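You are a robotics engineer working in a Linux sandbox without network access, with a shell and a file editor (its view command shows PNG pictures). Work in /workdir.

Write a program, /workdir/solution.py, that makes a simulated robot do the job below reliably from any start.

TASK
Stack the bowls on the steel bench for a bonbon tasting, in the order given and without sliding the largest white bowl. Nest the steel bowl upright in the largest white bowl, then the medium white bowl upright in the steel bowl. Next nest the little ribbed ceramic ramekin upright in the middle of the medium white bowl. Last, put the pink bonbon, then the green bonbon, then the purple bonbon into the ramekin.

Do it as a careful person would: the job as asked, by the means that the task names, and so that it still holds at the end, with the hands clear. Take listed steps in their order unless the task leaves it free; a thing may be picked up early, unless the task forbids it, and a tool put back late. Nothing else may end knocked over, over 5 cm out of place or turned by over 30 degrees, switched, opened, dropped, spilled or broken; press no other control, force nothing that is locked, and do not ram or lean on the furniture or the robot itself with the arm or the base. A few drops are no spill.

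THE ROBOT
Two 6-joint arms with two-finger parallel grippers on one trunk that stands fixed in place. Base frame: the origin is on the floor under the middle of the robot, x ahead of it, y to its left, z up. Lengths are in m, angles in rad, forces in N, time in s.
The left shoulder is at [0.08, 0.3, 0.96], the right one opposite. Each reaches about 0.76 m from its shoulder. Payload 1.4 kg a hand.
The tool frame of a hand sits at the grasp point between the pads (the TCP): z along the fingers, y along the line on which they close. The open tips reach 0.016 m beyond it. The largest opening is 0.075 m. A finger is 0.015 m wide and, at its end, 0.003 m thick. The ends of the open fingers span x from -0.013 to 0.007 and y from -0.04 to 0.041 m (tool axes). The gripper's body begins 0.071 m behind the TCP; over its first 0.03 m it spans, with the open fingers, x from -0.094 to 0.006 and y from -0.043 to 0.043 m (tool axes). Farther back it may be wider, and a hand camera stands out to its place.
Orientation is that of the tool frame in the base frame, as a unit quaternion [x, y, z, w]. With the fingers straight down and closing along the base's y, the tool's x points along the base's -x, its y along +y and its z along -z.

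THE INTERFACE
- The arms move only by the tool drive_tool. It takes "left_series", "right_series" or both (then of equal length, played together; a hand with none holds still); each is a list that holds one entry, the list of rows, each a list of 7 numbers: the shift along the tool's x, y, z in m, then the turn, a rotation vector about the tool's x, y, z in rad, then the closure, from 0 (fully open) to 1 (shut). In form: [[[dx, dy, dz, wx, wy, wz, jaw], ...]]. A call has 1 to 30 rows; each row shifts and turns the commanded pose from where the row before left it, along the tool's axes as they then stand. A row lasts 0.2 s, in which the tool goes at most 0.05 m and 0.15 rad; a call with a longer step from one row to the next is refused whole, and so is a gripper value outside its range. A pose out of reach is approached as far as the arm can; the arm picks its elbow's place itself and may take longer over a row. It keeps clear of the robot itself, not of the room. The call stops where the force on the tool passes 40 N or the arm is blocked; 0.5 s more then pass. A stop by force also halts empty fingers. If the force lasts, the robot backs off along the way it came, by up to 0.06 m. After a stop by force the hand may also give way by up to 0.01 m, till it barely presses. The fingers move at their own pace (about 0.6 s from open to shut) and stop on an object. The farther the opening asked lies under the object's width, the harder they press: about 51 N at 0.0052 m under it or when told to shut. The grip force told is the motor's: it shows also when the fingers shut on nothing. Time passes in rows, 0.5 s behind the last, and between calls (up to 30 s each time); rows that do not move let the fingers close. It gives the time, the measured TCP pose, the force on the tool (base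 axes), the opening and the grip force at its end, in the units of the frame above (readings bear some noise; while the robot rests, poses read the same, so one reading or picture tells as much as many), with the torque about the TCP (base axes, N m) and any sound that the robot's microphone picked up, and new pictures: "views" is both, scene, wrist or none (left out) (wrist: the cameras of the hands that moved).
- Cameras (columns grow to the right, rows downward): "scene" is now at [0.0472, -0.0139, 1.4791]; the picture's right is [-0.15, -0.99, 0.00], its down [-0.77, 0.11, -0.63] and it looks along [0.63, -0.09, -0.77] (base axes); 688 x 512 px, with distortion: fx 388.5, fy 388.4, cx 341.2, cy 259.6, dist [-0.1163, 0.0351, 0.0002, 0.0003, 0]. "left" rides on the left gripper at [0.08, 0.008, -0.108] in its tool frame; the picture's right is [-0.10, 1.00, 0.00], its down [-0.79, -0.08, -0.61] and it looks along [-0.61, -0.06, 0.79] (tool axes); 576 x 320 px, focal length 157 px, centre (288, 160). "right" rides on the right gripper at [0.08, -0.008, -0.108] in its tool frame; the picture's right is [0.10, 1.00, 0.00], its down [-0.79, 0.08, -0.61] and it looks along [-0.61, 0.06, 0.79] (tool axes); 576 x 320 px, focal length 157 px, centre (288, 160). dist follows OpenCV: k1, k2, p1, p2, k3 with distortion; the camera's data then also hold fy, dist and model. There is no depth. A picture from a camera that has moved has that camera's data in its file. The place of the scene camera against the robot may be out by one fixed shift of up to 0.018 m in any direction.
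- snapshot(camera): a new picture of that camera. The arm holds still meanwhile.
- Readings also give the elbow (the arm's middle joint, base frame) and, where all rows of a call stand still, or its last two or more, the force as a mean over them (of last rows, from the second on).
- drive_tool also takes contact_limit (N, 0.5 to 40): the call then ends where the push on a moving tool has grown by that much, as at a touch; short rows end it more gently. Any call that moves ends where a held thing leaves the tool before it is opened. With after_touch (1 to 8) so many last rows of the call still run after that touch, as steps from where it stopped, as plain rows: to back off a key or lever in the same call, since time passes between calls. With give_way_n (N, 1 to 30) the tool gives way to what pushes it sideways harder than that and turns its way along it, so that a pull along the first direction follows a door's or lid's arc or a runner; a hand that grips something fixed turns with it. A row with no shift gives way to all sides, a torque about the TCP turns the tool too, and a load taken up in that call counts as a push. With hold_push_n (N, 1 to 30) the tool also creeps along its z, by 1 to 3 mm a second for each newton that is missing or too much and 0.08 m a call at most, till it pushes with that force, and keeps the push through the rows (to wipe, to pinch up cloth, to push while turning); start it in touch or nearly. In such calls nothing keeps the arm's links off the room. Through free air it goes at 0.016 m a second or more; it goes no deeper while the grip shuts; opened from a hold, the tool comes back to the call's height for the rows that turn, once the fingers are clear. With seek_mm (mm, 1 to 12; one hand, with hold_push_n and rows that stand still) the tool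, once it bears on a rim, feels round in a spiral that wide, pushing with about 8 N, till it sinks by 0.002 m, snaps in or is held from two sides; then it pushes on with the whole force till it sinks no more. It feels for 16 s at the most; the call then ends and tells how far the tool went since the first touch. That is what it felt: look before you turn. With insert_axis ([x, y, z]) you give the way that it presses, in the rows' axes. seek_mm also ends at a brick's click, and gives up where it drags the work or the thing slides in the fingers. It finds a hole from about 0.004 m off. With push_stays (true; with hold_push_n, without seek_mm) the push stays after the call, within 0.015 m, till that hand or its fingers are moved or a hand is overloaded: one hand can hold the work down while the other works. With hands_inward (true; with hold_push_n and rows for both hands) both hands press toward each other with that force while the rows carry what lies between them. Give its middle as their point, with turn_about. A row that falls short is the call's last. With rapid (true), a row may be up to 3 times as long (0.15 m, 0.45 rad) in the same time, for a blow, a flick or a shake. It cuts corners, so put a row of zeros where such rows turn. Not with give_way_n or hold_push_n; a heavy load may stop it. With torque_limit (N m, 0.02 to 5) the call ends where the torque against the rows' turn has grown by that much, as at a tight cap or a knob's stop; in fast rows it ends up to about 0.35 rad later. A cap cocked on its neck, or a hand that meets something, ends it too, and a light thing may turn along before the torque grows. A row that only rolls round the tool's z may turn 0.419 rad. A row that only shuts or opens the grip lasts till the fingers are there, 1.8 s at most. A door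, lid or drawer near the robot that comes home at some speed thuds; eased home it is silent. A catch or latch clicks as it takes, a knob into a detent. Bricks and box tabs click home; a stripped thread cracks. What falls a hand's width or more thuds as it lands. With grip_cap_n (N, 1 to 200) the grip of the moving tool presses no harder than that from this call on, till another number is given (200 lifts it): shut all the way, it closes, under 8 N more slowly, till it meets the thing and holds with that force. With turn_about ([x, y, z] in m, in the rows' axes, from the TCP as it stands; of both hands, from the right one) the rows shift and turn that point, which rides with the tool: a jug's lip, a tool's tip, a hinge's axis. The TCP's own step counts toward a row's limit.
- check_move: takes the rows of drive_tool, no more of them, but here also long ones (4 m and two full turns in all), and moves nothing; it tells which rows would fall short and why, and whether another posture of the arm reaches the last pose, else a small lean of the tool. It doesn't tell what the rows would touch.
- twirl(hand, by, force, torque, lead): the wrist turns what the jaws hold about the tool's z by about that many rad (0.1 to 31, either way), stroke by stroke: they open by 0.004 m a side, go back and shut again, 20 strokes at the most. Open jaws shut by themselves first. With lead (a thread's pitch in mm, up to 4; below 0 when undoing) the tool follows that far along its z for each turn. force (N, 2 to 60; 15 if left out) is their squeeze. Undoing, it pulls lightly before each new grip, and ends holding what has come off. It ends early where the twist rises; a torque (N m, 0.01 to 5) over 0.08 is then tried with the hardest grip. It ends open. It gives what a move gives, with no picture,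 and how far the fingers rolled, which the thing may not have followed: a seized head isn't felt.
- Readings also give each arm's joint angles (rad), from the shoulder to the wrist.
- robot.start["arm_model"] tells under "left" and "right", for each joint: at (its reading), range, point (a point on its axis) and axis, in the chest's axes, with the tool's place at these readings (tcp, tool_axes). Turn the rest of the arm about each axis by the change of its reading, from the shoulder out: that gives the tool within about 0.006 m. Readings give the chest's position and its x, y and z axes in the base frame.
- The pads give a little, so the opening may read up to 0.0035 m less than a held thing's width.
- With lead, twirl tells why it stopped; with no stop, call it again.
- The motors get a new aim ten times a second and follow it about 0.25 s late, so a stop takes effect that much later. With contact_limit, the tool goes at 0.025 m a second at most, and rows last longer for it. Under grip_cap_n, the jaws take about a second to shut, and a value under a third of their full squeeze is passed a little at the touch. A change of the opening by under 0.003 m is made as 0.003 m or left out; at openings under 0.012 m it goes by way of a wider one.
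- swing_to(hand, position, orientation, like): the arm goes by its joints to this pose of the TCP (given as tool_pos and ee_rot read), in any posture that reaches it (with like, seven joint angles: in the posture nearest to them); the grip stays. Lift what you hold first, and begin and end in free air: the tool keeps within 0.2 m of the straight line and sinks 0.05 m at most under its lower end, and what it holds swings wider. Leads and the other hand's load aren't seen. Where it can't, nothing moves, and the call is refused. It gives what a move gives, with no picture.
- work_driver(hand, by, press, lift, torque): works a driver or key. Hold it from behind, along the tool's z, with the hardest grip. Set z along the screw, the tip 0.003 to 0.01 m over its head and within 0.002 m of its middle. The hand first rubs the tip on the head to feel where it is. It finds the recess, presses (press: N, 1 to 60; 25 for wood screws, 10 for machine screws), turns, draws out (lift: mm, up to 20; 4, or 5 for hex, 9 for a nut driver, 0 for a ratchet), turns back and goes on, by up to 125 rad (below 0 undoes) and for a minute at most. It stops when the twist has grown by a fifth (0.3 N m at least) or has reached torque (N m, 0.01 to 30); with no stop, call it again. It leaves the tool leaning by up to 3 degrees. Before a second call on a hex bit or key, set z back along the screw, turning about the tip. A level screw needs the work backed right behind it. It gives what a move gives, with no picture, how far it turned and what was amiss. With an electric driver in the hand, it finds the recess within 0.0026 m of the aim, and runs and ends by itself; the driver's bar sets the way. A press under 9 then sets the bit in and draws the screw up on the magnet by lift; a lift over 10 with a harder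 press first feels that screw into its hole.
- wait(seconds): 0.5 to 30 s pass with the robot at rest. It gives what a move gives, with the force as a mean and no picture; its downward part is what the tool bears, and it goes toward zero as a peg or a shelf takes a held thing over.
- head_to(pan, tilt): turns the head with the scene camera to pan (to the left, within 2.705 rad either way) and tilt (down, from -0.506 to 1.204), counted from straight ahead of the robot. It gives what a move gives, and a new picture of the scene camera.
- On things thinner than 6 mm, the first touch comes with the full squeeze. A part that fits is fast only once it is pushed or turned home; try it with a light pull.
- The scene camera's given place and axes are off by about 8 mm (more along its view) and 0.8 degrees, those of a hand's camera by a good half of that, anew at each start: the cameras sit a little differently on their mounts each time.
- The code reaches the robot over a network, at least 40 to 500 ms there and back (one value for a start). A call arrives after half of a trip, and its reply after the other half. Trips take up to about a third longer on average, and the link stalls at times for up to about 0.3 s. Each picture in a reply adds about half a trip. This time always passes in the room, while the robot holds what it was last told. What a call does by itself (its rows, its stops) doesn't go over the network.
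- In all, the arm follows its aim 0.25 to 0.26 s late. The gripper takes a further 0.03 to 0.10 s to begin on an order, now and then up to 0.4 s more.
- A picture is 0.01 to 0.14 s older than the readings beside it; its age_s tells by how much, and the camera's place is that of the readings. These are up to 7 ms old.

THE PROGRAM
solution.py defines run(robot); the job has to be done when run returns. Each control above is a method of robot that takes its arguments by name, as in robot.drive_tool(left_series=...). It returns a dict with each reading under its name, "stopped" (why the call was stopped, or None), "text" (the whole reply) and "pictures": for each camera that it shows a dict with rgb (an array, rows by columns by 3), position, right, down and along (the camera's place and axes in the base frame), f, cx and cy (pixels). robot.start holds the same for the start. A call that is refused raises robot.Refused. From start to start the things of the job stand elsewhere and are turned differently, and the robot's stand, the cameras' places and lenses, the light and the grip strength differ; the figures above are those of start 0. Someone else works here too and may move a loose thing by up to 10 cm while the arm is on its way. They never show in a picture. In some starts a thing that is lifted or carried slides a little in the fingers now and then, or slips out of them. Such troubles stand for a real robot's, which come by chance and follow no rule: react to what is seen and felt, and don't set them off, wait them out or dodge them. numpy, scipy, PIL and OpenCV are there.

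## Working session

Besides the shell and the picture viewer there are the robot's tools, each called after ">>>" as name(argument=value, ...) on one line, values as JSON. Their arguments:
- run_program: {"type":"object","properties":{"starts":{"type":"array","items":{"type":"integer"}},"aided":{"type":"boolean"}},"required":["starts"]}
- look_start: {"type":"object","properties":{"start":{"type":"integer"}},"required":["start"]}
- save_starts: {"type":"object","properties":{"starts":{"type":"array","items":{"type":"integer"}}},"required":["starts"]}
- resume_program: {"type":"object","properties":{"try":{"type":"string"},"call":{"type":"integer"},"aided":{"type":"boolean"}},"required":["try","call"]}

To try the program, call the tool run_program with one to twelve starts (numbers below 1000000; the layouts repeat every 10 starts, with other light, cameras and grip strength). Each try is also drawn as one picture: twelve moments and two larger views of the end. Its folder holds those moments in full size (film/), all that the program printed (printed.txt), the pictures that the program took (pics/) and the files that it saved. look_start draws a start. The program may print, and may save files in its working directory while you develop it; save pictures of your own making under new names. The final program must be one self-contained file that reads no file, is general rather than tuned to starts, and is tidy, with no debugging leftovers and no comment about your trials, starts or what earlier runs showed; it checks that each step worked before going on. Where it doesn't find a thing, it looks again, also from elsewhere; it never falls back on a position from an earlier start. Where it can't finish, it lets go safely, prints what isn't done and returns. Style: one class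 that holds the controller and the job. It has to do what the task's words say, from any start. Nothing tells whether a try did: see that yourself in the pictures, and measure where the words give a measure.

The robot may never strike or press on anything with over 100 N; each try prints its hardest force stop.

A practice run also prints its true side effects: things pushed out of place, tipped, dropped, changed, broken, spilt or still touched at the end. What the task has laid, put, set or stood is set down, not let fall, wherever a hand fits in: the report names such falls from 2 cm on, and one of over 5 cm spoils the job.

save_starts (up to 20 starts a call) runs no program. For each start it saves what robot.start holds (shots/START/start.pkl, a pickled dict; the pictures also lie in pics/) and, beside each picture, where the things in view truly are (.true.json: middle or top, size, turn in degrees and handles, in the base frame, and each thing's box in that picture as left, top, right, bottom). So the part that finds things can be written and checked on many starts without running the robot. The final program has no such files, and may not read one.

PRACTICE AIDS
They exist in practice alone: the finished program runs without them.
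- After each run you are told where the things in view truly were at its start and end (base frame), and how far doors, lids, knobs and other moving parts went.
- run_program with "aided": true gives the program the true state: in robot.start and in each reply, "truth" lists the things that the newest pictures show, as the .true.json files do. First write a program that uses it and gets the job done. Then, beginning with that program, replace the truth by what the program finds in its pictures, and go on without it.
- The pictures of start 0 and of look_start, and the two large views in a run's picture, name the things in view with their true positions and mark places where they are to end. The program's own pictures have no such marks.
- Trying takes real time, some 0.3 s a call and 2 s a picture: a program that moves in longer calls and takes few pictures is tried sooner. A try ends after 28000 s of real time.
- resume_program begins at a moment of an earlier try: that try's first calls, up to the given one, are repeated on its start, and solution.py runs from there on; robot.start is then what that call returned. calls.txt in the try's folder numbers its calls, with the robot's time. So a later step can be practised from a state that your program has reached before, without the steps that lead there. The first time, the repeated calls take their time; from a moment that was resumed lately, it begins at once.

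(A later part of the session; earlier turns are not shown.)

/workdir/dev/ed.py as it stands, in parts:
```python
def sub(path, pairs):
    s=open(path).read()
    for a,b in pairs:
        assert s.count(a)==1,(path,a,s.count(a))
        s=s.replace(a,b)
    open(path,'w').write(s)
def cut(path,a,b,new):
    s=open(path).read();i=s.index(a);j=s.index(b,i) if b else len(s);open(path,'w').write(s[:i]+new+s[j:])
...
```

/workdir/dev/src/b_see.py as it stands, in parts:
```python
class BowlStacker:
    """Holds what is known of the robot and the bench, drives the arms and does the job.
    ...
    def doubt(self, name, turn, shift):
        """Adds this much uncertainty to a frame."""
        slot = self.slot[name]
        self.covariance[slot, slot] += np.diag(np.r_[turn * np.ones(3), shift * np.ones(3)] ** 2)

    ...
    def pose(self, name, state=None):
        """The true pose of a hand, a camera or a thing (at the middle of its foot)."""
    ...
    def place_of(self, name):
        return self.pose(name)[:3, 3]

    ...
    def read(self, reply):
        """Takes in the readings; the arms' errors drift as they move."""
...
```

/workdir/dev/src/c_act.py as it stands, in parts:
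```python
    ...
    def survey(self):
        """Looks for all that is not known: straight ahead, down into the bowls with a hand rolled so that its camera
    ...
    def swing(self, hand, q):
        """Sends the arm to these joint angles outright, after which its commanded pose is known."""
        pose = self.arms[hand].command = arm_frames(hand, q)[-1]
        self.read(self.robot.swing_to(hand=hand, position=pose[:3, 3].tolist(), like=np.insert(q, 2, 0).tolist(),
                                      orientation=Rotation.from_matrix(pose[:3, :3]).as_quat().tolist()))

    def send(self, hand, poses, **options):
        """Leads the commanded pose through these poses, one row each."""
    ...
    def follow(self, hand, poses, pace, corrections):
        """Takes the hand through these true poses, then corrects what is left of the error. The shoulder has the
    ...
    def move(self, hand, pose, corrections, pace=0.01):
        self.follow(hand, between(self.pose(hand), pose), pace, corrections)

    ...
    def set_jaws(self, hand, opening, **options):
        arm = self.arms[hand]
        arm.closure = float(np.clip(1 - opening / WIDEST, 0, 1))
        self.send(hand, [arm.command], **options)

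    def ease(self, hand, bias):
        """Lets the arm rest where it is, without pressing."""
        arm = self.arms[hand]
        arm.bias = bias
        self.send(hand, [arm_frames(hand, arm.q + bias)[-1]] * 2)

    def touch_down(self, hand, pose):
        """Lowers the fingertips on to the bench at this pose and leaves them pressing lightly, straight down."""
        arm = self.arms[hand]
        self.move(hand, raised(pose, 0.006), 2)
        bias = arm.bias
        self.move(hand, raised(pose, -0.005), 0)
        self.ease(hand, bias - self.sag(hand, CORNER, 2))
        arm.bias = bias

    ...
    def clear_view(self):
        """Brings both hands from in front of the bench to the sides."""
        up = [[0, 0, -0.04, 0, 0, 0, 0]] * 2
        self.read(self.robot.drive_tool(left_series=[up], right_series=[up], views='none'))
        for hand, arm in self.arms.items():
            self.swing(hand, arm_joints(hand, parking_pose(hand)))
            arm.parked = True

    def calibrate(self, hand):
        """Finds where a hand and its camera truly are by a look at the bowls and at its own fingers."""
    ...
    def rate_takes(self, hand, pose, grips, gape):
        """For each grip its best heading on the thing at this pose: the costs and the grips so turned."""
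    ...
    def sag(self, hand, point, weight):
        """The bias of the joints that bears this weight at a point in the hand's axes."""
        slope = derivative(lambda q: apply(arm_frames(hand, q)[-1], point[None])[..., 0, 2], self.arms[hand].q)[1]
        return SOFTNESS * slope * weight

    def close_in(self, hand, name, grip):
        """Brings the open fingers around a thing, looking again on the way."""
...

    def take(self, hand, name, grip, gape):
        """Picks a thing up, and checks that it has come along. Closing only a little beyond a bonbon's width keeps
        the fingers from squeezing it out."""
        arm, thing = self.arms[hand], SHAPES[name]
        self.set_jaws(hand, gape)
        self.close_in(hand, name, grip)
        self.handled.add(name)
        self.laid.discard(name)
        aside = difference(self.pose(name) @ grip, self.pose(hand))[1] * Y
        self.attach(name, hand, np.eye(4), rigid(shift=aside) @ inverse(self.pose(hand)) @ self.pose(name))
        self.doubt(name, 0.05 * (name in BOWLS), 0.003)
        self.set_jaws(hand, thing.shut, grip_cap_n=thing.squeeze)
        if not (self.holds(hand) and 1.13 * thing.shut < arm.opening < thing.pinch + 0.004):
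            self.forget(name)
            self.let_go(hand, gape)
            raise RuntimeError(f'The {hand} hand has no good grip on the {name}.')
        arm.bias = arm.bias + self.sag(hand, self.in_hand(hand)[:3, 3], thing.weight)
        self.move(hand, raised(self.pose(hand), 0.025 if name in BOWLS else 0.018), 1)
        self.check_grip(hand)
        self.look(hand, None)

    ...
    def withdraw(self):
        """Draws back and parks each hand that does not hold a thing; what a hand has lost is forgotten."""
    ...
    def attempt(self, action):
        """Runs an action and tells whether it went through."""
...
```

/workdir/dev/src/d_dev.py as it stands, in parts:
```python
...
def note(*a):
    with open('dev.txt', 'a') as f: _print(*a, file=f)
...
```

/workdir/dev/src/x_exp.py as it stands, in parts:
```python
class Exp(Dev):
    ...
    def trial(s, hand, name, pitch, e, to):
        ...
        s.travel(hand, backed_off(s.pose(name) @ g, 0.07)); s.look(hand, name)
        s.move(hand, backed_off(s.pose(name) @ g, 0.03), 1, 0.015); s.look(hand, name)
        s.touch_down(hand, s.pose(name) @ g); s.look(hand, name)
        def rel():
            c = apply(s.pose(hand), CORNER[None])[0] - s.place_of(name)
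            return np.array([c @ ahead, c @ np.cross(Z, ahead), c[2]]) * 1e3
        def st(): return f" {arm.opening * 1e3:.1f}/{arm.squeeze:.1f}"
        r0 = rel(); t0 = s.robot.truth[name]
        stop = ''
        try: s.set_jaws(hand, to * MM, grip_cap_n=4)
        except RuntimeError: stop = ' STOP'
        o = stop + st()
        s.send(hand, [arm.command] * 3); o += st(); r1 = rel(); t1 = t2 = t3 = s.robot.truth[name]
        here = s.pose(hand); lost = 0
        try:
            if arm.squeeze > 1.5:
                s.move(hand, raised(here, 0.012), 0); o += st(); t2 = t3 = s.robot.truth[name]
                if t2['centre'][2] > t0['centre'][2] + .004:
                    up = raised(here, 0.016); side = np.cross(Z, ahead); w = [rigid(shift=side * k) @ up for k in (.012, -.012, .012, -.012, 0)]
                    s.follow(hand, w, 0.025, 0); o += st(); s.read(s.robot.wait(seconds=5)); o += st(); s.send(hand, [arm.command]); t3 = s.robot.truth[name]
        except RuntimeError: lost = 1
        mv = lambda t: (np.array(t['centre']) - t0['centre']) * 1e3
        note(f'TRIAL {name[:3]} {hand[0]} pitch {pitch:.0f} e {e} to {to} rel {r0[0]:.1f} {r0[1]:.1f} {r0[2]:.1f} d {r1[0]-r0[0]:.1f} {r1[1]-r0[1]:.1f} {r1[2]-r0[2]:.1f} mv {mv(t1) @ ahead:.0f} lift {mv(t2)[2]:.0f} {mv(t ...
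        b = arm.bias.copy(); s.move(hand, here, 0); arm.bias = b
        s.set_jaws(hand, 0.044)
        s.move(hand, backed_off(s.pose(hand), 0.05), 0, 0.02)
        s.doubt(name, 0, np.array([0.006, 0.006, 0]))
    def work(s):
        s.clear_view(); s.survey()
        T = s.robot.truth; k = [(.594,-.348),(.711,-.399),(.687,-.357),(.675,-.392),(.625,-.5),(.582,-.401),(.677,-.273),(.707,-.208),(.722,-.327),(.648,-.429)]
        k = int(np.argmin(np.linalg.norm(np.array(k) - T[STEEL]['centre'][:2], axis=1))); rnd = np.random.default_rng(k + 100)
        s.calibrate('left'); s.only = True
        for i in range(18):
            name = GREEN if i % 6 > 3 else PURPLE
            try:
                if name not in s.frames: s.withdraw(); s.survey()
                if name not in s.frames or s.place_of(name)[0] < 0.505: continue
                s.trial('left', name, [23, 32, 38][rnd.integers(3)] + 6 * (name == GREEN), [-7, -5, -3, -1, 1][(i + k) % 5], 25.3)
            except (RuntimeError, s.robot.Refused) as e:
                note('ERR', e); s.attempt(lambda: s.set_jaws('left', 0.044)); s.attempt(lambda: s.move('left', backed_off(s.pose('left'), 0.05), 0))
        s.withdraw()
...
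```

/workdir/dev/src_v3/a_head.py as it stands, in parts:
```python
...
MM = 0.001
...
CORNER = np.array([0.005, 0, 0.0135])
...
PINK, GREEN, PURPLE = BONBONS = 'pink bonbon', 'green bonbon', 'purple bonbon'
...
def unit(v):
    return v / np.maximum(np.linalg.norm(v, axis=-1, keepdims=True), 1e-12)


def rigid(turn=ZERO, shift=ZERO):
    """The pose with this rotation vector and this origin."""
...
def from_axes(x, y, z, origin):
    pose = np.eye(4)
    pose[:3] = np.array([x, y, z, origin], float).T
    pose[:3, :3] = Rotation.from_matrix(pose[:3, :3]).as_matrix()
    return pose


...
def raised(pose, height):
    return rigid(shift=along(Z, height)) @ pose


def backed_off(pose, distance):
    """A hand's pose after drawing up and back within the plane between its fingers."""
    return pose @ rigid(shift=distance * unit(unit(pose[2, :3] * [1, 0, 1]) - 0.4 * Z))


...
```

```bash
cd /workdir/dev; cat > e1.py <<'EOF'
from ed import *
X='/workdir/dev/src/x_exp.py'
cut(X,"        stop = ''\n","        s.send(hand, [arm.command] * 3)",'''        o = ''; pr = ''
        def ladder(*mm):
            r = s.robot.drive_tool(left_series=[[[0] * 6 + [1 - m / 75] for m in mm]], views='none'); s.read(r); arm.closure = 1 - mm[-1] / 75
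            if r['stopped']: s.swing(hand, arm.q + arm.bias)
            return f" {mm[-1]:.1f}:{arm.opening * 1e3:.1f}/{arm.squeeze:.1f}" + '!' * bool(r['stopped'])
        pr += ladder(40.5, 37)
        for a in np.arange(30.1, 25.2, -0.8):
            pr += ladder(a + 3.5, a)
            if arm.squeeze > 3: break
        note('PROBES', pr); o = st()
''')
sub(X,[("[-7, -5, -3, -1, 1][(i + k) % 5]","[-4, -2.7, -1.4][(i + k) % 3] - 1.8 * (name == GREEN)"),
("name = GREEN if i % 6 > 3 else PURPLE","name = GREEN if i % 6 > 2 else PURPLE"),("for i in range(18):","for i in range(12):"),
("s.read(s.robot.wait(seconds=5))","s.read(s.robot.wait(seconds=1))")])
sub(C,[("self.sag(hand, CORNER, 2)","self.sag(hand, CORNER, 1.3)")])
EOF
python e1.py; sed -n '/def trial/,/def work/p' src/x_exp.py | sed -n '12,30p'
cat src/a_head.py src/b_see.py src/c_act.py src/d_dev.py src/x_exp.py > ../solution.py; python -m py_compile ../solution.py; rm -rf ../__pycache__
```

```text
        def st(): return f" {arm.opening * 1e3:.1f}/{arm.squeeze:.1f}"
        r0 = rel(); t0 = s.robot.truth[name]
        o = ''; pr = ''
        def ladder(*mm):
            r = s.robot.drive_tool(left_series=[[[0] * 6 + [1 - m / 75] for m in mm]], views='none'); s.read(r); arm.closure = 1 - mm[-1] / 75
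            if r['stopped']: s.swing(hand, arm.q + arm.bias)
            return f" {mm[-1]:.1f}:{arm.opening * 1e3:.1f}/{arm.squeeze:.1f}" + '!' * bool(r['stopped'])
        pr += ladder(40.5, 37)
        for a in np.arange(30.1, 25.2, -0.8):
            pr += ladder(a + 3.5, a)
            if arm.squeeze > 3: break
        note('PROBES', pr); o = st()
        s.send(hand, [arm.command] * 3); o += st(); r1 = rel(); t1 = t2 = t3 = s.robot.truth[name]
        here = s.pose(hand); lost = 0
        try:
            if arm.squeeze > 1.5:
                s.move(hand, raised(here, 0.012), 0); o += st(); t2 = t3 = s.robot.truth[name]
                if t2['centre'][2] > t0['centre'][2] + .004:
                    up = raised(here, 0.016); side = np.cross(Z, ahead); w = [rigid(shift=side * k) @ up for k in (.012, -.012, .012, -.012, 0)]
```

>>> run_program(starts=[23,22,29,21], aided=true)

```text
start 23: the program ran to its end; ended at 287 s after 253 calls; force stops 0; side effects: bonbon pistachio broken; picture: runs/020_start23/film.png
truly, at the start (base frame, m): mixing bowl middle [0.675, -0.392, 0.938], turned 83.0 degrees; mixing bowl middle [0.584, -0.062, 0.943], turned 102.0 degrees; weighing bowl middle [0.64, 0.16, 0.935], turned 0.0 degrees; ramekin middle [0.587, 0.397, 0.923], turned -20.0 degrees; heart bonbon middle [0.601, -0.262, 0.907], turned 163.0 degrees; pointed bonbon middle [0.599, 0.286, 0.912], turned 10.0 degrees; domed bonbon middle [0.518, 0.139, 0.909], turned 81.0 degrees; round bonbon middle [0.6, 0.48, 0.91], turned 0.0 degrees; domed bonbon middle [0.829, 0.385, 0.913], turned -100.0 degrees; open gift box middle [0.84, 0.23, 0.916], turned -90.0 degrees
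truly, at the end (base frame, m): mixing bowl middle [0.675, -0.392, 0.938], turned 83.0 degrees; mixing bowl middle [0.584, -0.062, 0.943], turned 102.0 degrees; weighing bowl middle [0.64, 0.157, 0.935], turned 0.0 degrees; ramekin middle [0.587, 0.397, 0.923], turned -20.0 degrees; heart bonbon middle [0.601, -0.262, 0.907], turned 163.0 degrees; pointed bonbon middle [0.605, 0.266, 0.912], turned -6.0 degrees; domed bonbon middle [0.506, 0.141, 0.909], turned 87.0 degrees; round bonbon middle [0.6, 0.48, 0.91], turned 0.0 degrees

start 22: the program ran to its end; ended at 443 s after 324 calls; force stops 0; side effects: bonbon pistachio broken; bonbon blackcurrant broken; picture: runs/020_start22/film.png
truly, at the start (base frame, m): mixing bowl middle [0.687, -0.357, 0.938], turned 92.0 degrees; mixing bowl middle [0.64, -0.06, 0.943], turned 0.0 degrees; weighing bowl middle [0.685, 0.137, 0.935], turned -83.0 degrees; ramekin middle [0.565, 0.283, 0.923], turned 87.0 degrees; heart bonbon middle [0.515, -0.287, 0.907], turned -93.0 degrees; pointed bonbon middle [0.516, 0.179, 0.912], turned 179.0 degrees; domed bonbon middle [0.527, 0.072, 0.909], turned 162.0 degrees; round bonbon middle [0.6, 0.48, 0.91], turned 0.0 degrees; domed bonbon middle [0.829, 0.385, 0.913], turned -100.0 degrees; open gift box middle [0.84, 0.23, 0.916], turned -90.0 degrees
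truly, at the end (base frame, m): mixing bowl middle [0.687, -0.357, 0.938], turned 92.0 degrees; mixing bowl middle [0.64, -0.06, 0.943], turned 0.0 degrees; weighing bowl middle [0.685, 0.137, 0.935], turned -83.0 degrees; ramekin middle [0.565, 0.283, 0.923], turned 87.0 degrees; heart bonbon middle [0.515, -0.287, 0.907], turned -93.0 degrees; pointed bonbon middle [0.516, 0.176, 0.912], turned 178.0 degrees; domed bonbon middle [0.581, 0.051, 0.91], turned 147.0 degrees; round bonbon middle [0.6, 0.48, 0.91], turned 0.0 degrees

start 29: the program ran to its end; ended at 430 s after 334 calls; force stops 0; side effects: bonbon pistachio broken; picture: runs/020_start29/film.png
truly, at the start (base frame, m): mixing bowl middle [0.648, -0.429, 0.938], turned -72.0 degrees; mixing bowl middle [0.64, -0.11, 0.943], turned 0.0 degrees; weighing bowl middle [0.64, 0.11, 0.935], turned 0.0 degrees; ramekin middle [0.567, 0.324, 0.923], turned 75.0 degrees; heart bonbon middle [0.524, -0.238, 0.907], turned 177.0 degrees; pointed bonbon middle [0.634, 0.218, 0.912], turned -79.0 degrees; domed bonbon middle [0.517, 0.081, 0.909], turned -146.0 degrees; round bonbon middle [0.6, 0.43, 0.91], turned 0.0 degrees; domed bonbon middle [0.829, 0.335, 0.913], turned -100.0 degrees; domed bonbon middle [0.828, 0.397, 0.913], turned -105.0 degrees
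truly, at the end (base frame, m): mixing bowl middle [0.648, -0.429, 0.938], turned -72.0 degrees; mixing bowl middle [0.64, -0.11, 0.943], turned 0.0 degrees; weighing bowl middle [0.711, 0.083, 0.935], turned 1.0 degrees; ramekin middle [0.567, 0.324, 0.923], turned 75.0 degrees; heart bonbon middle [0.524, -0.238, 0.907], turned 177.0 degrees; pointed bonbon middle [0.634, 0.216, 0.912], turned -84.0 degrees; domed bonbon middle [0.513, 0.068, 0.909], turned -160.0 degrees; round bonbon middle [0.6, 0.43, 0.91], turned 0.0 degrees

start 21: the program ran to its end; ended at 383 s after 344 calls; force stops 0; side effects: none; picture: runs/020_start21/film.png
truly, at the start (base frame, m): mixing bowl middle [0.711, -0.399, 0.938], turned -163.0 degrees; mixing bowl middle [0.69, -0.06, 0.943], turned 0.0 degrees; weighing bowl middle [0.746, 0.182, 0.935], turned 87.0 degrees; ramekin middle [0.657, 0.369, 0.923], turned -126.0 degrees; heart bonbon middle [0.59, -0.182, 0.907], turned 0.0 degrees; pointed bonbon middle [0.566, 0.141, 0.912], turned -48.0 degrees; domed bonbon middle [0.627, 0.132, 0.909], turned 29.0 degrees; round bonbon middle [0.65, 0.48, 0.91], turned 0.0 degrees
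truly, at the end (base frame, m): mixing bowl middle [0.711, -0.399, 0.938], turned -163.0 degrees; mixing bowl middle [0.69, -0.06, 0.943], turned 0.0 degrees; weighing bowl middle [0.746, 0.182, 0.935], turned 87.0 degrees; ramekin middle [0.657, 0.369, 0.923], turned -126.0 degrees; heart bonbon middle [0.59, -0.182, 0.907], turned 0.0 degrees; pointed bonbon middle [0.556, 0.137, 0.912], turned -42.0 degrees; domed bonbon middle [0.64, 0.118, 0.909], turned 41.0 degrees; round bonbon middle [0.65, 0.48, 0.91], turned 0.0 degrees
```

```bash
cd /workdir/runs; for s in 23 22 29 21; do echo S$s; grep -h "PROBES\|TRIAL\|ERR" 020_start$s/dev.txt | sed 's/PROBES  37.0:[^ ]*//; s/ [0-9.]*:\([0-9.]*\)\/0\.[0-3]\( \|$\)/ \2/g;s/ [0-9.]*:\([0-9.]*\)\/0\.[0-3]\( \|$\)/ \2/g' | sed "s/TRIAL /   => /; s/ l pitch//; s/ e \S* to 25.3 rel//; s/tilt [0-9]* [0-9]* //; s/lost /L/; s/ d \(\S*\) \S* \(\S*\)//; s/ o .* / /; s/ERR.*row/ERR row/" | cut -c1-130 | paste -sd' ' | sed 's/\(L[01] [0-9./]*\) /\1\n/g; s/  */ /g'; done
```

```text
S23
 29.3:29.6/0.5 => gre 38 -5.4 -1.9 1.9 mv 14 lift 0 0 L0 25.6/0.0
 29.3:29.6/0.4 28.5:28.8/0.6 27.7:28.0/1.4 26.9:27.2/3.3 => gre 29 -4.9 0.3 5.1 mv 0 lift 9 16 L0 27.2/2.6
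 27.7:27.2/0.4 25.3:24.8/0.5 => gre 29 -3.1 0.4 6.7 mv -2 lift 0 0 L0 24.8/0.1
 29.3:29.2/1.1 27.7:28.0/0.7 26.9:27.2/0.6 => pur 23 -4.5 0.2 7.5 mv -3 lift 0 0 L0 25.6/0.4
 28.5:28.8/1.2 27.7:28.0/1.7 26.9:26.4/5.0! => pur 38 -2.9 0.7 2.2 mv 1 lift 10 15 L0 26.4/5.4
 30.1:31.2/3.0 29.3:31.2/2.2 28.5:28.0/1.1 => pur 23 -0.5 -0.2 4.2 mv -9 lift 0 0 L0 25.2/0.0
 30.1:30.4/0.4 26.9:27.2/1.2 26.1:26.4/2.7 25.3:24.8/0.0! => gre 38 -4.6 1.6 2.4 mv 1 lift 0 0 L0 24.8/0.0
 29.3:29.2/0.4 28.5:28.0/0.6 26.9:27.2/0.6 => gre 44 -5.8 0.4 1.0 mv 1 lift 0 0 L0 24.8/0.0
 => gre 38 -3.3 -0.9 1.3 mv -0 lift 0 0 L0 25.2/0.2
S22
ERR The purple bonbon is not seen where it was expected. 29.3:29.0/0.8 28.5:26.7/2.4 27.7:26.7/6.7! => pur 35 -3.5 0.4 4.7 mv 2 lift 17 20 L0 26.7/6.7
 27.7:28.1/1.6 26.9:25.1/7.9 => pur 35 -2.6 1.0 3.8 mv 1 lift 0 0 L0 28.1/0.1
 28.5:28.4/0.8 27.7:27.7/1.9 26.9:27.4/3.2 => gre 38 -3.5 -0.1 3.7 mv 0 lift 7 16 L0 27.4/2.9
 28.5:28.4/1.1 27.7:27.7/2.0 26.9:27.1/2.8 26.1:26.7/3.3 => gre 29 -6.1 -0.2 2.7 mv 0 lift 14 17 L0 26.7/4.0
 29.3:29.0/0.4 28.5:28.4/1.3 27.7:27.7/1.7 26.9:27.4/2.9 26.1:26.1/7.8! => gre 44 -4.7 1.9 3.3 mv 0 lift 10 17 L0 26.1/7.5
 29.3:29.7/0.4 25.3:25.4/1.4 => pur 38 0.4 2.2 4.2 mv 0 lift 13 16 L0 25.4/1.1
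 25.3:25.4/1.5 => pur 38 -4.1 1.0 3.5 mv 0 lift 0 0 L0 25.4/1.3
 26.9:26.4/0.6 25.3:25.4/0.9 => pur 38 -4.1 -0.5 3.3 mv -0 lift 0 0 L0 25.4/0.9
 28.5:28.7/0.7 25.3:25.4/0.7 => gre 44 -3.6 -0.1 3.1 mv 0 lift 0 0 L0 25.4/0.2
 30.1:30.4/0.5 26.9:26.7/0.4 25.3:25.4/0.6 => gre 38 -5.2 0.9 2.5 mv 0 lift 0 0 L0 25.4/0.1
 30.1:30.7/0.4 => gre 38 -3.9 0.5 2.7 mv -1 lift 0 0 L0 25.7/0.2
S29
 27.7:28.0/0.4 26.9:27.0/3.5! => pur 32 -3.9 0.1 3.0 mv 1 lift 14 20 L0 27.0/3.1
 27.7:28.0/0.6 26.9:27.0/2.9 26.1:26.7/3.2 => pur 32 -3.2 -0.1 3.0 mv 3 lift 10 23 L0 26.7/3.2
 29.3:29.5/1.7 28.5:29.0/2.5 27.7:27.0/4.0! => pur 23 -1.3 -0.3 3.6 mv 3 lift 9 20 L0 27.0/4.4
 28.5:28.8/1.7 27.7:28.3/2.7 26.9:26.7/0.1! => gre 47 -5.1 1.0 2.4 mv 0 lift 0 0 L0 25.5/0.1
 => gre 47 -4.1 0.5 2.7 mv 0 lift 0 0 L0 25.5/0.2
 27.7:27.8/0.6 => gre 50 -2.0 0.7 2.4 mv 0 lift 0 0 L0 25.5/0.1
 29.3:29.0/1.1 28.5:28.5/2.0 27.7:28.0/3.1 => pur 23 -4.3 0.4 3.8 mv 0 lift 10 16 L0 28.0/2.7
 29.3:29.5/2.1 28.5:29.0/3.0 27.7:28.0/0.8 26.9:25.7/9.6! => pur 23 -2.1 0.8 3.7 mv 2 lift 14 18 L0 25.7/9.0
 27.7:26.5/5.4 => pur 23 -1.8 -0.8 4.1 mv 2 lift 11 18 L0 26.5/5.7
 28.5:28.5/0.6 25.3:25.3/0.8 => gre 50 -3.7 1.5 1.2 mv -0 lift 0 0 L0 25.3/0.6
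 27.7:27.5/0.7 => gre 50 -5.2 1.0 1.8 mv 0 lift 0 0 L0 25.5/0.0
 30.1:30.0/0.4 29.3:29.0/0.4 => gre 47 -4.1 -0.0 2.1 mv 1 lift 0 0 L0 25.3/0.3
S21
 29.3:29.0/1.4 27.7:27.0/2.1 26.9:27.3/1.0 26.1:24.6/1.8 => pur 32 -1.8 0.4 2.4 mv 9 lift 0 0 L0 26.4/0.0
 26.1:26.4/1.0 => pur 38 -1.5 0.4 2.1 mv 4 lift 0 0 L0 25.5/0.1
 27.7:27.8/1.1 26.9:27.0/2.4 25.3:25.2/0.6 => pur 38 -4.2 -1.1 1.9 mv 3 lift 0 0 L0 25.2/0.4
 28.5:28.4/0.7 27.7:27.8/1.5 26.9:27.3/3.1 => gre 38 -4.9 -0.4 2.3 mv 0 lift 12 18 L0 27.3/3.0
 29.3:29.6/0.6 25.3:25.5/0.4 => gre 29 -4.1 0.7 3.0 mv -4 lift 0 0 L0 25.5/0.3
 28.5:28.4/0.9 27.7:27.8/2.4 26.9:27.3/3.5 => gre 44 -5.3 -0.8 0.8 mv -1 lift 6 17 L0 27.3/3.4
 27.7:27.5/1.2 26.9:25.8/4.2 => pur 38 -3.9 -0.0 2.2 mv 0 lift 15 10 L0 25.8/4.8
 28.5:28.1/0.4 27.7:27.3/1.4 26.9:25.8/5.6 => pur 38 -0.5 0.5 2.3 mv 0 lift 9 11 L0 25.8/5.9
 27.7:27.5/1.3 26.9:27.0/2.6! 26.1:26.1/0.9 25.3:25.5/1.9 => pur 38 -3.7 1.1 2.0 mv 0 lift 11 16 L0 25.5/2.4
 30.1:29.9/1.1 28.5:27.0/5.8 => gre 29 -3.8 1.4 1.8 mv 0 lift 11 20 L0 27.0/5.3
 27.7:27.8/1.9 26.9:26.1/7.1 => gre 38 -3.1 -0.6 1.4 mv -0 lift 6 20 L0 26.1/7.0
 27.7:27.8/1.3 26.9:27.3/2.5 26.1:26.7/4.3 => gre 44 -6.8 -1.0 0.7 mv -0 lift 10 14 L0 26.7/4.2
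```

```bash
cd /workdir/dev; cat > src/x_exp2.py <<'EOF'

class Exp(Dev):
    def update(s, views, hands=()): return BowlStacker.update(s, views, hands)
    def series(s, hand, name, count):
        arm = s.arms[hand]; s.tag = name
        for p in np.radians(np.arange(26, 66, 3)):
            cos, sin = np.cos(p), np.sin(p); x, z = -sin * Z - cos * Y, -cos * Z + sin * Y
            g = from_axes(x, np.cross(z, x), z, 3 * MM * Z - (2.7 if name == PURPLE else 4.3) * MM * Y) @ rigid(shift=-CORNER)
            c, g = s.rate_takes(hand, s.pose(name), g[None], 0.046); g = g[0]
            if c[0] < 1.9 or np.isfinite(c[0]) and p > 0.8: break
        s.set_jaws(hand, 0.044); s.close_in(hand, name, g)
        out = ''
        for k in range(count):
            s.robot.drive_tool(views='none', **{hand + '_series': [[[0] * 6 + [1 - (35 + k % 4 * 0.8) / 75]]]})
            r = s.robot.drive_tool(views='none', grip_cap_n=CAP, **{hand + '_series': [[[0] * 6 + [1 - TO / 75]]]})
            out += f" {r[hand + '_opening'] * 1e3:.1f}/{r[hand + '_gripper_force']:.1f}" + '!' * bool(r['stopped'])
            if r['stopped']: s.read(r); arm.closure = 1 - TO / 75; s.swing(hand, arm.q + arm.bias - s.sag(hand, CORNER, 1.3))
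            if k and r[hand + '_gripper_force'] < 0.5 and last < 0.5: break
            last = r[hand + '_gripper_force']
        s.read(r); note('SER', name[:3], f'{np.degrees(p):.0f}', out)
        s.set_jaws(hand, 0.044); s.move(hand, backed_off(s.pose(hand), 0.05), 0, 0.02); s.doubt(name, 0, np.array([0.006, 0.006, 0]))
    def work(s):
        s.clear_view(); s.survey()
        for hand, name, n in ('right', PINK, 3), ('left', GREEN, 4), ('left', PURPLE, 3):
            for i in range(n):
                try:
                    if not s.arms[hand].calibrated: s.calibrate(hand)
                    if name not in s.frames: s.withdraw(); s.survey()
                    if name not in s.frames or s.place_of(name)[0] < 0.505: continue
                    s.series(hand, name, 12)
                except (RuntimeError, s.robot.Refused) as e:
                    note('ERR', e); s.attempt(lambda: s.set_jaws(hand, 0.044)); s.attempt(s.withdraw)
        s.withdraw()
CAP, TO = 1.5, 26.3
Dev = Exp
EOF
cat src/a_head.py src/b_see.py src/c_act.py src/d_dev.py src/x_exp2.py > ../solution.py; python -m py_compile ../solution.py; rm -rf ../__pycache__
```

```text
(no output)
```

>>> run_program(starts=[23,22,29], aided=true)

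```text
start 23: the program ran to its end; ended at 456 s after 372 calls; force stops 0; side effects: bonbon blackcurrant broken; bonbon rose broken; picture: runs/021_start23/film.png
truly, at the start (base frame, m): mixing bowl middle [0.675, -0.392, 0.938], turned 83.0 degrees; mixing bowl middle [0.584, -0.062, 0.943], turned 102.0 degrees; weighing bowl middle [0.64, 0.16, 0.935], turned 0.0 degrees; ramekin middle [0.587, 0.397, 0.923], turned -20.0 degrees; heart bonbon middle [0.601, -0.262, 0.907], turned 163.0 degrees; pointed bonbon middle [0.599, 0.286, 0.912], turned 10.0 degrees; domed bonbon middle [0.518, 0.139, 0.909], turned 81.0 degrees; round bonbon middle [0.6, 0.48, 0.91], turned 0.0 degrees; domed bonbon middle [0.829, 0.385, 0.913], turned -100.0 degrees; open gift box middle [0.84, 0.23, 0.916], turned -90.0 degrees
truly, at the end (base frame, m): mixing bowl middle [0.675, -0.392, 0.938], turned 83.0 degrees; mixing bowl middle [0.584, -0.062, 0.943], turned 102.0 degrees; weighing bowl middle [0.64, 0.16, 0.935], turned 0.0 degrees; ramekin middle [0.587, 0.397, 0.923], turned -20.0 degrees; heart bonbon middle [0.596, -0.261, 0.908], turned 156.0 degrees; pointed bonbon middle [0.592, 0.291, 0.912], turned -10.0 degrees; domed bonbon middle [0.508, 0.132, 0.909], turned 92.0 degrees; round bonbon middle [0.6, 0.48, 0.91], turned 0.0 degrees

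start 22: the program ran to its end; ended at 531 s after 401 calls; force stops 0; side effects: bonbon rose broken; picture: runs/021_start22/film.png
truly, at the start (base frame, m): mixing bowl middle [0.687, -0.357, 0.938], turned 92.0 degrees; mixing bowl middle [0.64, -0.06, 0.943], turned 0.0 degrees; weighing bowl middle [0.685, 0.137, 0.935], turned -83.0 degrees; ramekin middle [0.565, 0.283, 0.923], turned 87.0 degrees; heart bonbon middle [0.515, -0.287, 0.907], turned -93.0 degrees; pointed bonbon middle [0.516, 0.179, 0.912], turned 179.0 degrees; domed bonbon middle [0.527, 0.072, 0.909], turned 162.0 degrees; round bonbon middle [0.6, 0.48, 0.91], turned 0.0 degrees; domed bonbon middle [0.829, 0.385, 0.913], turned -100.0 degrees; open gift box middle [0.84, 0.23, 0.916], turned -90.0 degrees
truly, at the end (base frame, m): mixing bowl middle [0.687, -0.357, 0.938], turned 92.0 degrees; mixing bowl middle [0.64, -0.06, 0.943], turned 0.0 degrees; weighing bowl middle [0.685, 0.137, 0.935], turned -83.0 degrees; ramekin middle [0.565, 0.283, 0.923], turned 87.0 degrees; heart bonbon middle [0.512, -0.28, 0.908], turned -86.0 degrees; pointed bonbon middle [0.512, 0.177, 0.912], turned -179.0 degrees; domed bonbon middle [0.523, 0.067, 0.909], turned 179.0 degrees; round bonbon middle [0.6, 0.48, 0.91], turned 0.0 degrees

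start 29: the program ran to its end; ended at 520 s after 371 calls; force stops 0; side effects: bonbon pistachio broken; bonbon blackcurrant broken; picture: runs/021_start29/film.png
truly, at the start (base frame, m): mixing bowl middle [0.648, -0.429, 0.938], turned -72.0 degrees; mixing bowl middle [0.64, -0.11, 0.943], turned 0.0 degrees; weighing bowl middle [0.64, 0.11, 0.935], turned 0.0 degrees; ramekin middle [0.567, 0.324, 0.923], turned 75.0 degrees; heart bonbon middle [0.524, -0.238, 0.907], turned 177.0 degrees; pointed bonbon middle [0.634, 0.218, 0.912], turned -79.0 degrees; domed bonbon middle [0.517, 0.081, 0.909], turned -146.0 degrees; round bonbon middle [0.6, 0.43, 0.91], turned 0.0 degrees; domed bonbon middle [0.829, 0.335, 0.913], turned -100.0 degrees; domed bonbon middle [0.828, 0.397, 0.913], turned -105.0 degrees
truly, at the end (base frame, m): mixing bowl middle [0.648, -0.429, 0.938], turned -72.0 degrees; mixing bowl middle [0.64, -0.11, 0.943], turned 0.0 degrees; weighing bowl middle [0.641, 0.108, 0.935], turned 0.0 degrees; ramekin middle [0.567, 0.324, 0.923], turned 75.0 degrees; heart bonbon middle [0.514, -0.23, 0.907], turned -170.0 degrees; pointed bonbon middle [0.637, 0.215, 0.912], turned -84.0 degrees; domed bonbon middle [0.51, 0.066, 0.909], turned -136.0 degrees; round bonbon middle [0.6, 0.43, 0.91], turned 0.0 degrees
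```

```bash
cd /workdir/runs; for s in 23 22 29; do echo S$s; grep -h "SER\|ERR\|Error" 021_start$s/dev.txt | cut -c1-150 | sed 's/SER //'; done
```

```text
S23
pin 26  26.0/9.9 27.2/2.7 28.0/1.7 26.8/5.2 26.8/5.1 27.2/3.0 27.6/1.7 26.4/5.1 26.4/6.2 27.2/3.7 27.6/2.7 28.0/1.6
pin 26  38.0/1.5 28.4/1.6 28.0/2.8 28.0/1.5 27.2/5.7 27.6/3.2 28.0/2.0 28.0/1.1 26.4/5.4 27.2/2.9 26.4/6.0! 26.4/5.4
pin 26  26.0/0.1! 26.8/0.0
gre 26  27.2/5.0 27.2/2.8 28.0/1.7 26.8/5.5 26.8/4.9 27.2/3.7 27.6/2.2 26.8/5.7 25.6/0.1 26.4/0.1
gre 26  28.8/1.6 27.6/4.6 28.4/2.7 28.8/2.5 29.2/1.8 28.0/4.9 28.4/3.4 28.8/1.7 28.8/2.2 28.0/4.7 28.8/3.0 28.8/1.7
gre 26  28.4/2.8 27.2/4.9 27.6/1.4 26.4/5.2 28.0/1.7 27.2/2.4 27.6/1.6 26.4/5.0 27.2/1.9 27.2/1.8 27.6/0.9 26.4/3.7
gre 26  28.4/1.5 27.2/2.1 26.4/5.3 26.0/4.6 26.8/3.2 27.2/2.4 26.8/4.1 26.4/2.8 26.4/3.9 25.6/6.8! 25.6/6.0 28.0/0.8
pur 26  34.4/1.9 34.4/1.3 28.8/2.7 35.2/1.8 34.8/1.8 34.8/1.1 28.4/3.0 28.8/1.7 28.4/3.1 27.2/2.6 27.6/2.6 26.8/5.6
pur 26  34.8/1.6 34.8/0.9 34.8/1.4 26.8/10.5 26.4/0.2 26.4/0.0
pur 26  25.2/7.7 26.4/0.1 24.8/1.8 25.6/0.6 26.0/0.2 26.8/0.0
S22
pin 26  28.4/1.9 27.4/4.2 27.7/4.0 27.1/10.3 27.4/4.2 27.7/2.3 28.1/1.8 28.4/0.9 27.1/4.1 27.7/2.2 28.1/1.7 26.7/4.2
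pin 26  27.7/1.8 27.4/2.7 27.1/3.2 27.7/1.4 26.7/4.4 27.4/3.0 27.7/1.5 20.8/20.3! 25.4/0.1 25.4/0.1
pin 26  31.4/2.0 30.4/1.0 24.4/0.4 28.7/1.0 25.7/0.2 30.4/1.3 24.4/0.0 30.7/1.5 25.7/0.4 27.1/0.1
gre 26  26.1/8.9 26.7/3.9 28.1/1.6 28.1/1.1 27.1/3.6 27.1/5.1 28.1/0.7 26.7/11.8 28.1/1.0 27.1/4.1 28.1/10.3 28.1/1.0
gre 26  27.4/5.7 27.4/2.4 27.1/3.8 26.1/9.2 27.1/3.7! 26.4/1.9! 26.4/0.0 24.8/2.4 25.4/1.4 24.8/2.6 25.1/2.1 25.1/3.6
gre 26  28.1/1.0 27.7/2.3 27.4/3.3 26.1/8.7 26.4/10.9 27.1/4.6 27.4/3.1 28.1/1.7 27.1/4.2 27.4/2.3 28.1/1.6 26.7/5.4
gre 26  26.7/4.6 27.4/2.3 27.1/3.1 26.4/10.1 27.1/4.1 26.7/5.2 27.4/3.1 27.7/2.1 26.7/5.2 27.1/3.2 27.7/2.3 26.7/5.4
pur 26  28.1/1.2 26.7/2.6 27.1/2.0 27.4/1.9 26.4/3.9! 27.1/3.7 28.1/0.8 27.7/3.0 26.7/4.9 26.4/3.0 27.7/0.9 28.1/1.3
pur 26  28.1/0.8 28.1/2.3 28.1/1.5 26.1/0.0! 25.1/0.0
pur 26  25.1/5.0 26.4/1.9! 25.4/4.8 28.7/1.2 26.4/2.5 26.7/1.6 25.4/5.5 25.7/3.0 26.4/1.6 26.7/1.9 25.7/3.9 26.4/3.2
S29
pin 26  27.2/6.1 27.5/3.3 27.8/2.4 26.7/6.2 26.7/5.2 27.2/3.2 27.0/3.3 27.5/2.4 27.0/2.8 27.2/2.2 27.5/1.1 26.2/4.6
pin 26  26.7/2.4 26.5/3.4! 26.7/1.9 26.5/3.0 26.2/4.5! 26.2/8.3 27.0/2.3 27.0/1.5 26.0/4.6 26.5/2.9 27.0/1.8 26.0/5.4
pin 26  38.2/1.4 38.2/1.0 38.2/1.4 38.2/1.0 38.2/1.2 38.2/1.3 38.2/1.8 38.2/0.8 38.0/1.0 38.0/0.4 34.5/1.8 31.8/2.2
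gre 47  28.8/2.2 27.8/4.8 28.3/3.4 28.8/2.6 29.0/1.1 28.0/4.1 28.5/3.0 29.0/1.6 29.0/1.3 28.0/5.2 28.5/3.1 28.8/1.9
gre 47  28.5/3.1 27.5/4.7 27.5/4.7 28.8/1.4 28.3/2.6 28.0/4.1 28.5/2.3 28.8/1.8 28.5/2.9 27.5/4.8 27.2/4.0 28.5/1.5
gre 47  28.3/3.1 27.2/5.3 28.0/4.0 28.5/2.7 28.8/0.5 26.5/8.2 27.0/0.0 27.0/0.1
gre 47  26.2/0.3 24.5/0.7 24.5/0.6 25.3/0.1 26.2/0.0
pur 26  26.7/2.0 27.0/1.6 25.5/2.2 25.7/1.2 26.0/1.6 27.0/0.1 25.3/1.3 25.5/0.8 25.5/1.3 26.5/0.1 26.5/0.0
pur 26  30.7/0.7 27.5/4.2 28.3/3.4 28.5/1.7 28.5/1.1 26.5/8.3 24.3/0.0 24.3/0.1
pur 26  25.7/2.1 26.7/0.1 25.0/3.3 25.3/1.8 26.2/0.1 26.2/0.1
```

```bash
cd /workdir/dev; cat > e1.py <<'EOF'
from ed import *
sub(C,[
('''    def take(self, hand, name, grip, gape):''','''    def pinch(self, hand, narrowest):
        """Closes on a bonbon anew and a mm farther each time, until the fingers feel it: they move in steps of 3 mm,
        and a step that goes deep would crack it. Where they drag on the bench, the arm eases off."""
        arm = self.arms[hand]
        for opening in np.arange(0.031, narrowest, -MM):
            self.set_jaws(hand, opening, grip_cap_n=2)
            if arm.opening > opening + 0.002:
                self.ease(hand, arm.bias)
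            if arm.squeeze > 2.2 and arm.opening < opening + 0.002:
                return
            self.set_jaws(hand, opening - MM + 0.006)

    def take(self, hand, name, grip, gape):'''),
])
EOF
python e1.py
cat > src/x_exp2.py <<'EOF'

class Exp(Dev):
    out = ''
    def update(s, views, hands=()): return BowlStacker.update(s, views, hands)
    def set_jaws(s, hand, opening, **o):
        arm = s.arms[hand]
        try: BowlStacker.set_jaws(s, hand, opening, **o)
        except RuntimeError: s.out += '!'
        if o.get('grip_cap_n') == 2 and (arm.squeeze > 0.9 or abs(arm.opening - opening) > .001): s.out += f' {opening * 1e3:.0f}:{arm.opening * 1e3:.1f}/{arm.squeeze:.1f}'
    def series(s, hand, name, count, pitch):
        arm = s.arms[hand]; s.tag = name
        for p in np.radians(np.arange(pitch, 66, 3)):
            cos, sin = np.cos(p), np.sin(p); x, z = -sin * Z - cos * Y, -cos * Z + sin * Y
            g = from_axes(x, np.cross(z, x), z, 3 * MM * Z - (2.7 if name == PURPLE else 4.3) * MM * Y) @ rigid(shift=-CORNER)
            c, g = s.rate_takes(hand, s.pose(name), g[None], 0.046); g = g[0]
            if c[0] < 1.9 or np.isfinite(c[0]) and p > 0.8: break
        s.set_jaws(hand, 0.046, grip_cap_n=200); s.close_in(hand, name, g)
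        a = unit(g[:3, 2] * [1, 1, 0]); m = (s.place_of(hand) - (s.pose(name) @ g)[:3, 3]) * 1e3
        s.out = f'{m @ a:.1f} {m[2]:.1f} ['; t0 = s.robot.truth[name]
        for k in range(count):
            if k: s.set_jaws(hand, 0.037); s.out += ' |'
            s.pinch(hand, 0.0245)
            if arm.squeeze < 2: break
        here = s.pose(hand); t3 = s.robot.truth[name]
        if arm.squeeze > 2:
            try:
                up = raised(here, 0.016); side = np.cross(Z, a)
                s.follow(hand, [up] + [rigid(shift=side * k) @ up for k in (.012, -.012, .012, -.012, 0)], 0.025, 0)
            except RuntimeError: s.out += ' STOP'
            t3 = s.robot.truth[name]; s.out += f' ] {arm.opening * 1e3:.1f}/{arm.squeeze:.1f}'
            s.attempt(lambda: s.move(hand, here, 0))
        mv = (np.array(t3['centre']) - t0['centre']) * 1e3
        note('SER', name[:3], f'{np.degrees(p):.0f}', s.out, f'mv {mv @ a:.0f} {mv[2]:.0f}')
        s.set_jaws(hand, 0.044); s.move(hand, backed_off(s.pose(hand), 0.05), 0, 0.02); s.doubt(name, 0, np.array([0.006, 0.006, 0]))
    def work(s):
        s.clear_view(); s.survey()
        for hand, name, n in ('right', PINK, 3), ('left', GREEN, 4), ('left', PURPLE, 4):
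            for i in range(n):
                try:
                    if not s.arms[hand].calibrated: s.calibrate(hand)
                    if name not in s.frames: s.withdraw(); s.survey()
                    if name not in s.frames or s.place_of(name)[0] < 0.505: continue
                    s.series(hand, name, 5, (26, 32)[i % 2] if name == PURPLE else (32, 41)[i % 2])
                except (RuntimeError, s.robot.Refused) as e:
                    note('ERR', e); s.attempt(lambda: s.set_jaws(hand, 0.044)); s.attempt(s.withdraw)
        s.withdraw()
Dev = Exp
EOF
cat src/a_head.py src/b_see.py src/c_act.py src/d_dev.py src/x_exp2.py > ../solution.py; python -m py_compile ../solution.py; rm -rf ../__pycache__
```

```text
(no output)
```

>>> run_program(starts=[23,22,29], aided=true)

```text
start 23: the program ran to its end; ended at 704 s after 656 calls; force stops 0; side effects: none; picture: runs/022_start23/film.png
truly, at the start (base frame, m): mixing bowl middle [0.675, -0.392, 0.938], turned 83.0 degrees; mixing bowl middle [0.584, -0.062, 0.943], turned 102.0 degrees; weighing bowl middle [0.64, 0.16, 0.935], turned 0.0 degrees; ramekin middle [0.587, 0.397, 0.923], turned -20.0 degrees; heart bonbon middle [0.601, -0.262, 0.907], turned 163.0 degrees; pointed bonbon middle [0.599, 0.286, 0.912], turned 10.0 degrees; domed bonbon middle [0.518, 0.139, 0.909], turned 81.0 degrees; round bonbon middle [0.6, 0.48, 0.91], turned 0.0 degrees; domed bonbon middle [0.829, 0.385, 0.913], turned -100.0 degrees; open gift box middle [0.84, 0.23, 0.916], turned -90.0 degrees
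truly, at the end (base frame, m): mixing bowl middle [0.675, -0.392, 0.938], turned 83.0 degrees; mixing bowl middle [0.584, -0.062, 0.943], turned 102.0 degrees; weighing bowl middle [0.641, 0.158, 0.935], turned 0.0 degrees; ramekin middle [0.587, 0.397, 0.923], turned -20.0 degrees; heart bonbon middle [0.593, -0.257, 0.907], turned 173.0 degrees; pointed bonbon middle [0.61, 0.262, 0.912], turned 1.0 degrees; domed bonbon middle [0.504, 0.136, 0.909], turned 71.0 degrees; round bonbon middle [0.6, 0.48, 0.91], turned 0.0 degrees

start 22: the program ran to its end; ended at 931 s after 766 calls; force stops 0; side effects: none; picture: runs/022_start22/film.png
truly, at the start (base frame, m): mixing bowl middle [0.687, -0.357, 0.938], turned 92.0 degrees; mixing bowl middle [0.64, -0.06, 0.943], turned 0.0 degrees; weighing bowl middle [0.685, 0.137, 0.935], turned -83.0 degrees; ramekin middle [0.565, 0.283, 0.923], turned 87.0 degrees; heart bonbon middle [0.515, -0.287, 0.907], turned -93.0 degrees; pointed bonbon middle [0.516, 0.179, 0.912], turned 179.0 degrees; domed bonbon middle [0.527, 0.072, 0.909], turned 162.0 degrees; round bonbon middle [0.6, 0.48, 0.91], turned 0.0 degrees; domed bonbon middle [0.829, 0.385, 0.913], turned -100.0 degrees; open gift box middle [0.84, 0.23, 0.916], turned -90.0 degrees
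truly, at the end (base frame, m): mixing bowl middle [0.687, -0.357, 0.938], turned 92.0 degrees; mixing bowl middle [0.64, -0.06, 0.943], turned 0.0 degrees; weighing bowl middle [0.685, 0.137, 0.935], turned -83.0 degrees; ramekin middle [0.565, 0.283, 0.923], turned 87.0 degrees; heart bonbon middle [0.517, -0.282, 0.907], turned -82.0 degrees; pointed bonbon middle [0.52, 0.174, 0.912], turned 177.0 degrees; domed bonbon middle [0.523, 0.062, 0.909], turned 173.0 degrees; round bonbon middle [0.6, 0.48, 0.91], turned 0.0 degrees

start 29: the program ran to its end; ended at 810 s after 690 calls; force stops 0; side effects: bonbon blackcurrant broken; bonbon rose broken; picture: runs/022_start29/film.png
truly, at the start (base frame, m): mixing bowl middle [0.648, -0.429, 0.938], turned -72.0 degrees; mixing bowl middle [0.64, -0.11, 0.943], turned 0.0 degrees; weighing bowl middle [0.64, 0.11, 0.935], turned 0.0 degrees; ramekin middle [0.567, 0.324, 0.923], turned 75.0 degrees; heart bonbon middle [0.524, -0.238, 0.907], turned 177.0 degrees; pointed bonbon middle [0.634, 0.218, 0.912], turned -79.0 degrees; domed bonbon middle [0.517, 0.081, 0.909], turned -146.0 degrees; round bonbon middle [0.6, 0.43, 0.91], turned 0.0 degrees; domed bonbon middle [0.829, 0.335, 0.913], turned -100.0 degrees; domed bonbon middle [0.828, 0.397, 0.913], turned -105.0 degrees
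truly, at the end (base frame, m): mixing bowl middle [0.648, -0.429, 0.938], turned -72.0 degrees; mixing bowl middle [0.64, -0.11, 0.943], turned 0.0 degrees; weighing bowl middle [0.644, 0.1, 0.935], turned -1.0 degrees; ramekin middle [0.567, 0.324, 0.923], turned 75.0 degrees; heart bonbon middle [0.517, -0.232, 0.907], turned -170.0 degrees; pointed bonbon middle [0.633, 0.206, 0.912], turned -75.0 degrees; domed bonbon middle [0.514, 0.075, 0.909], turned -141.0 degrees; round bonbon middle [0.6, 0.43, 0.91], turned 0.0 degrees
```

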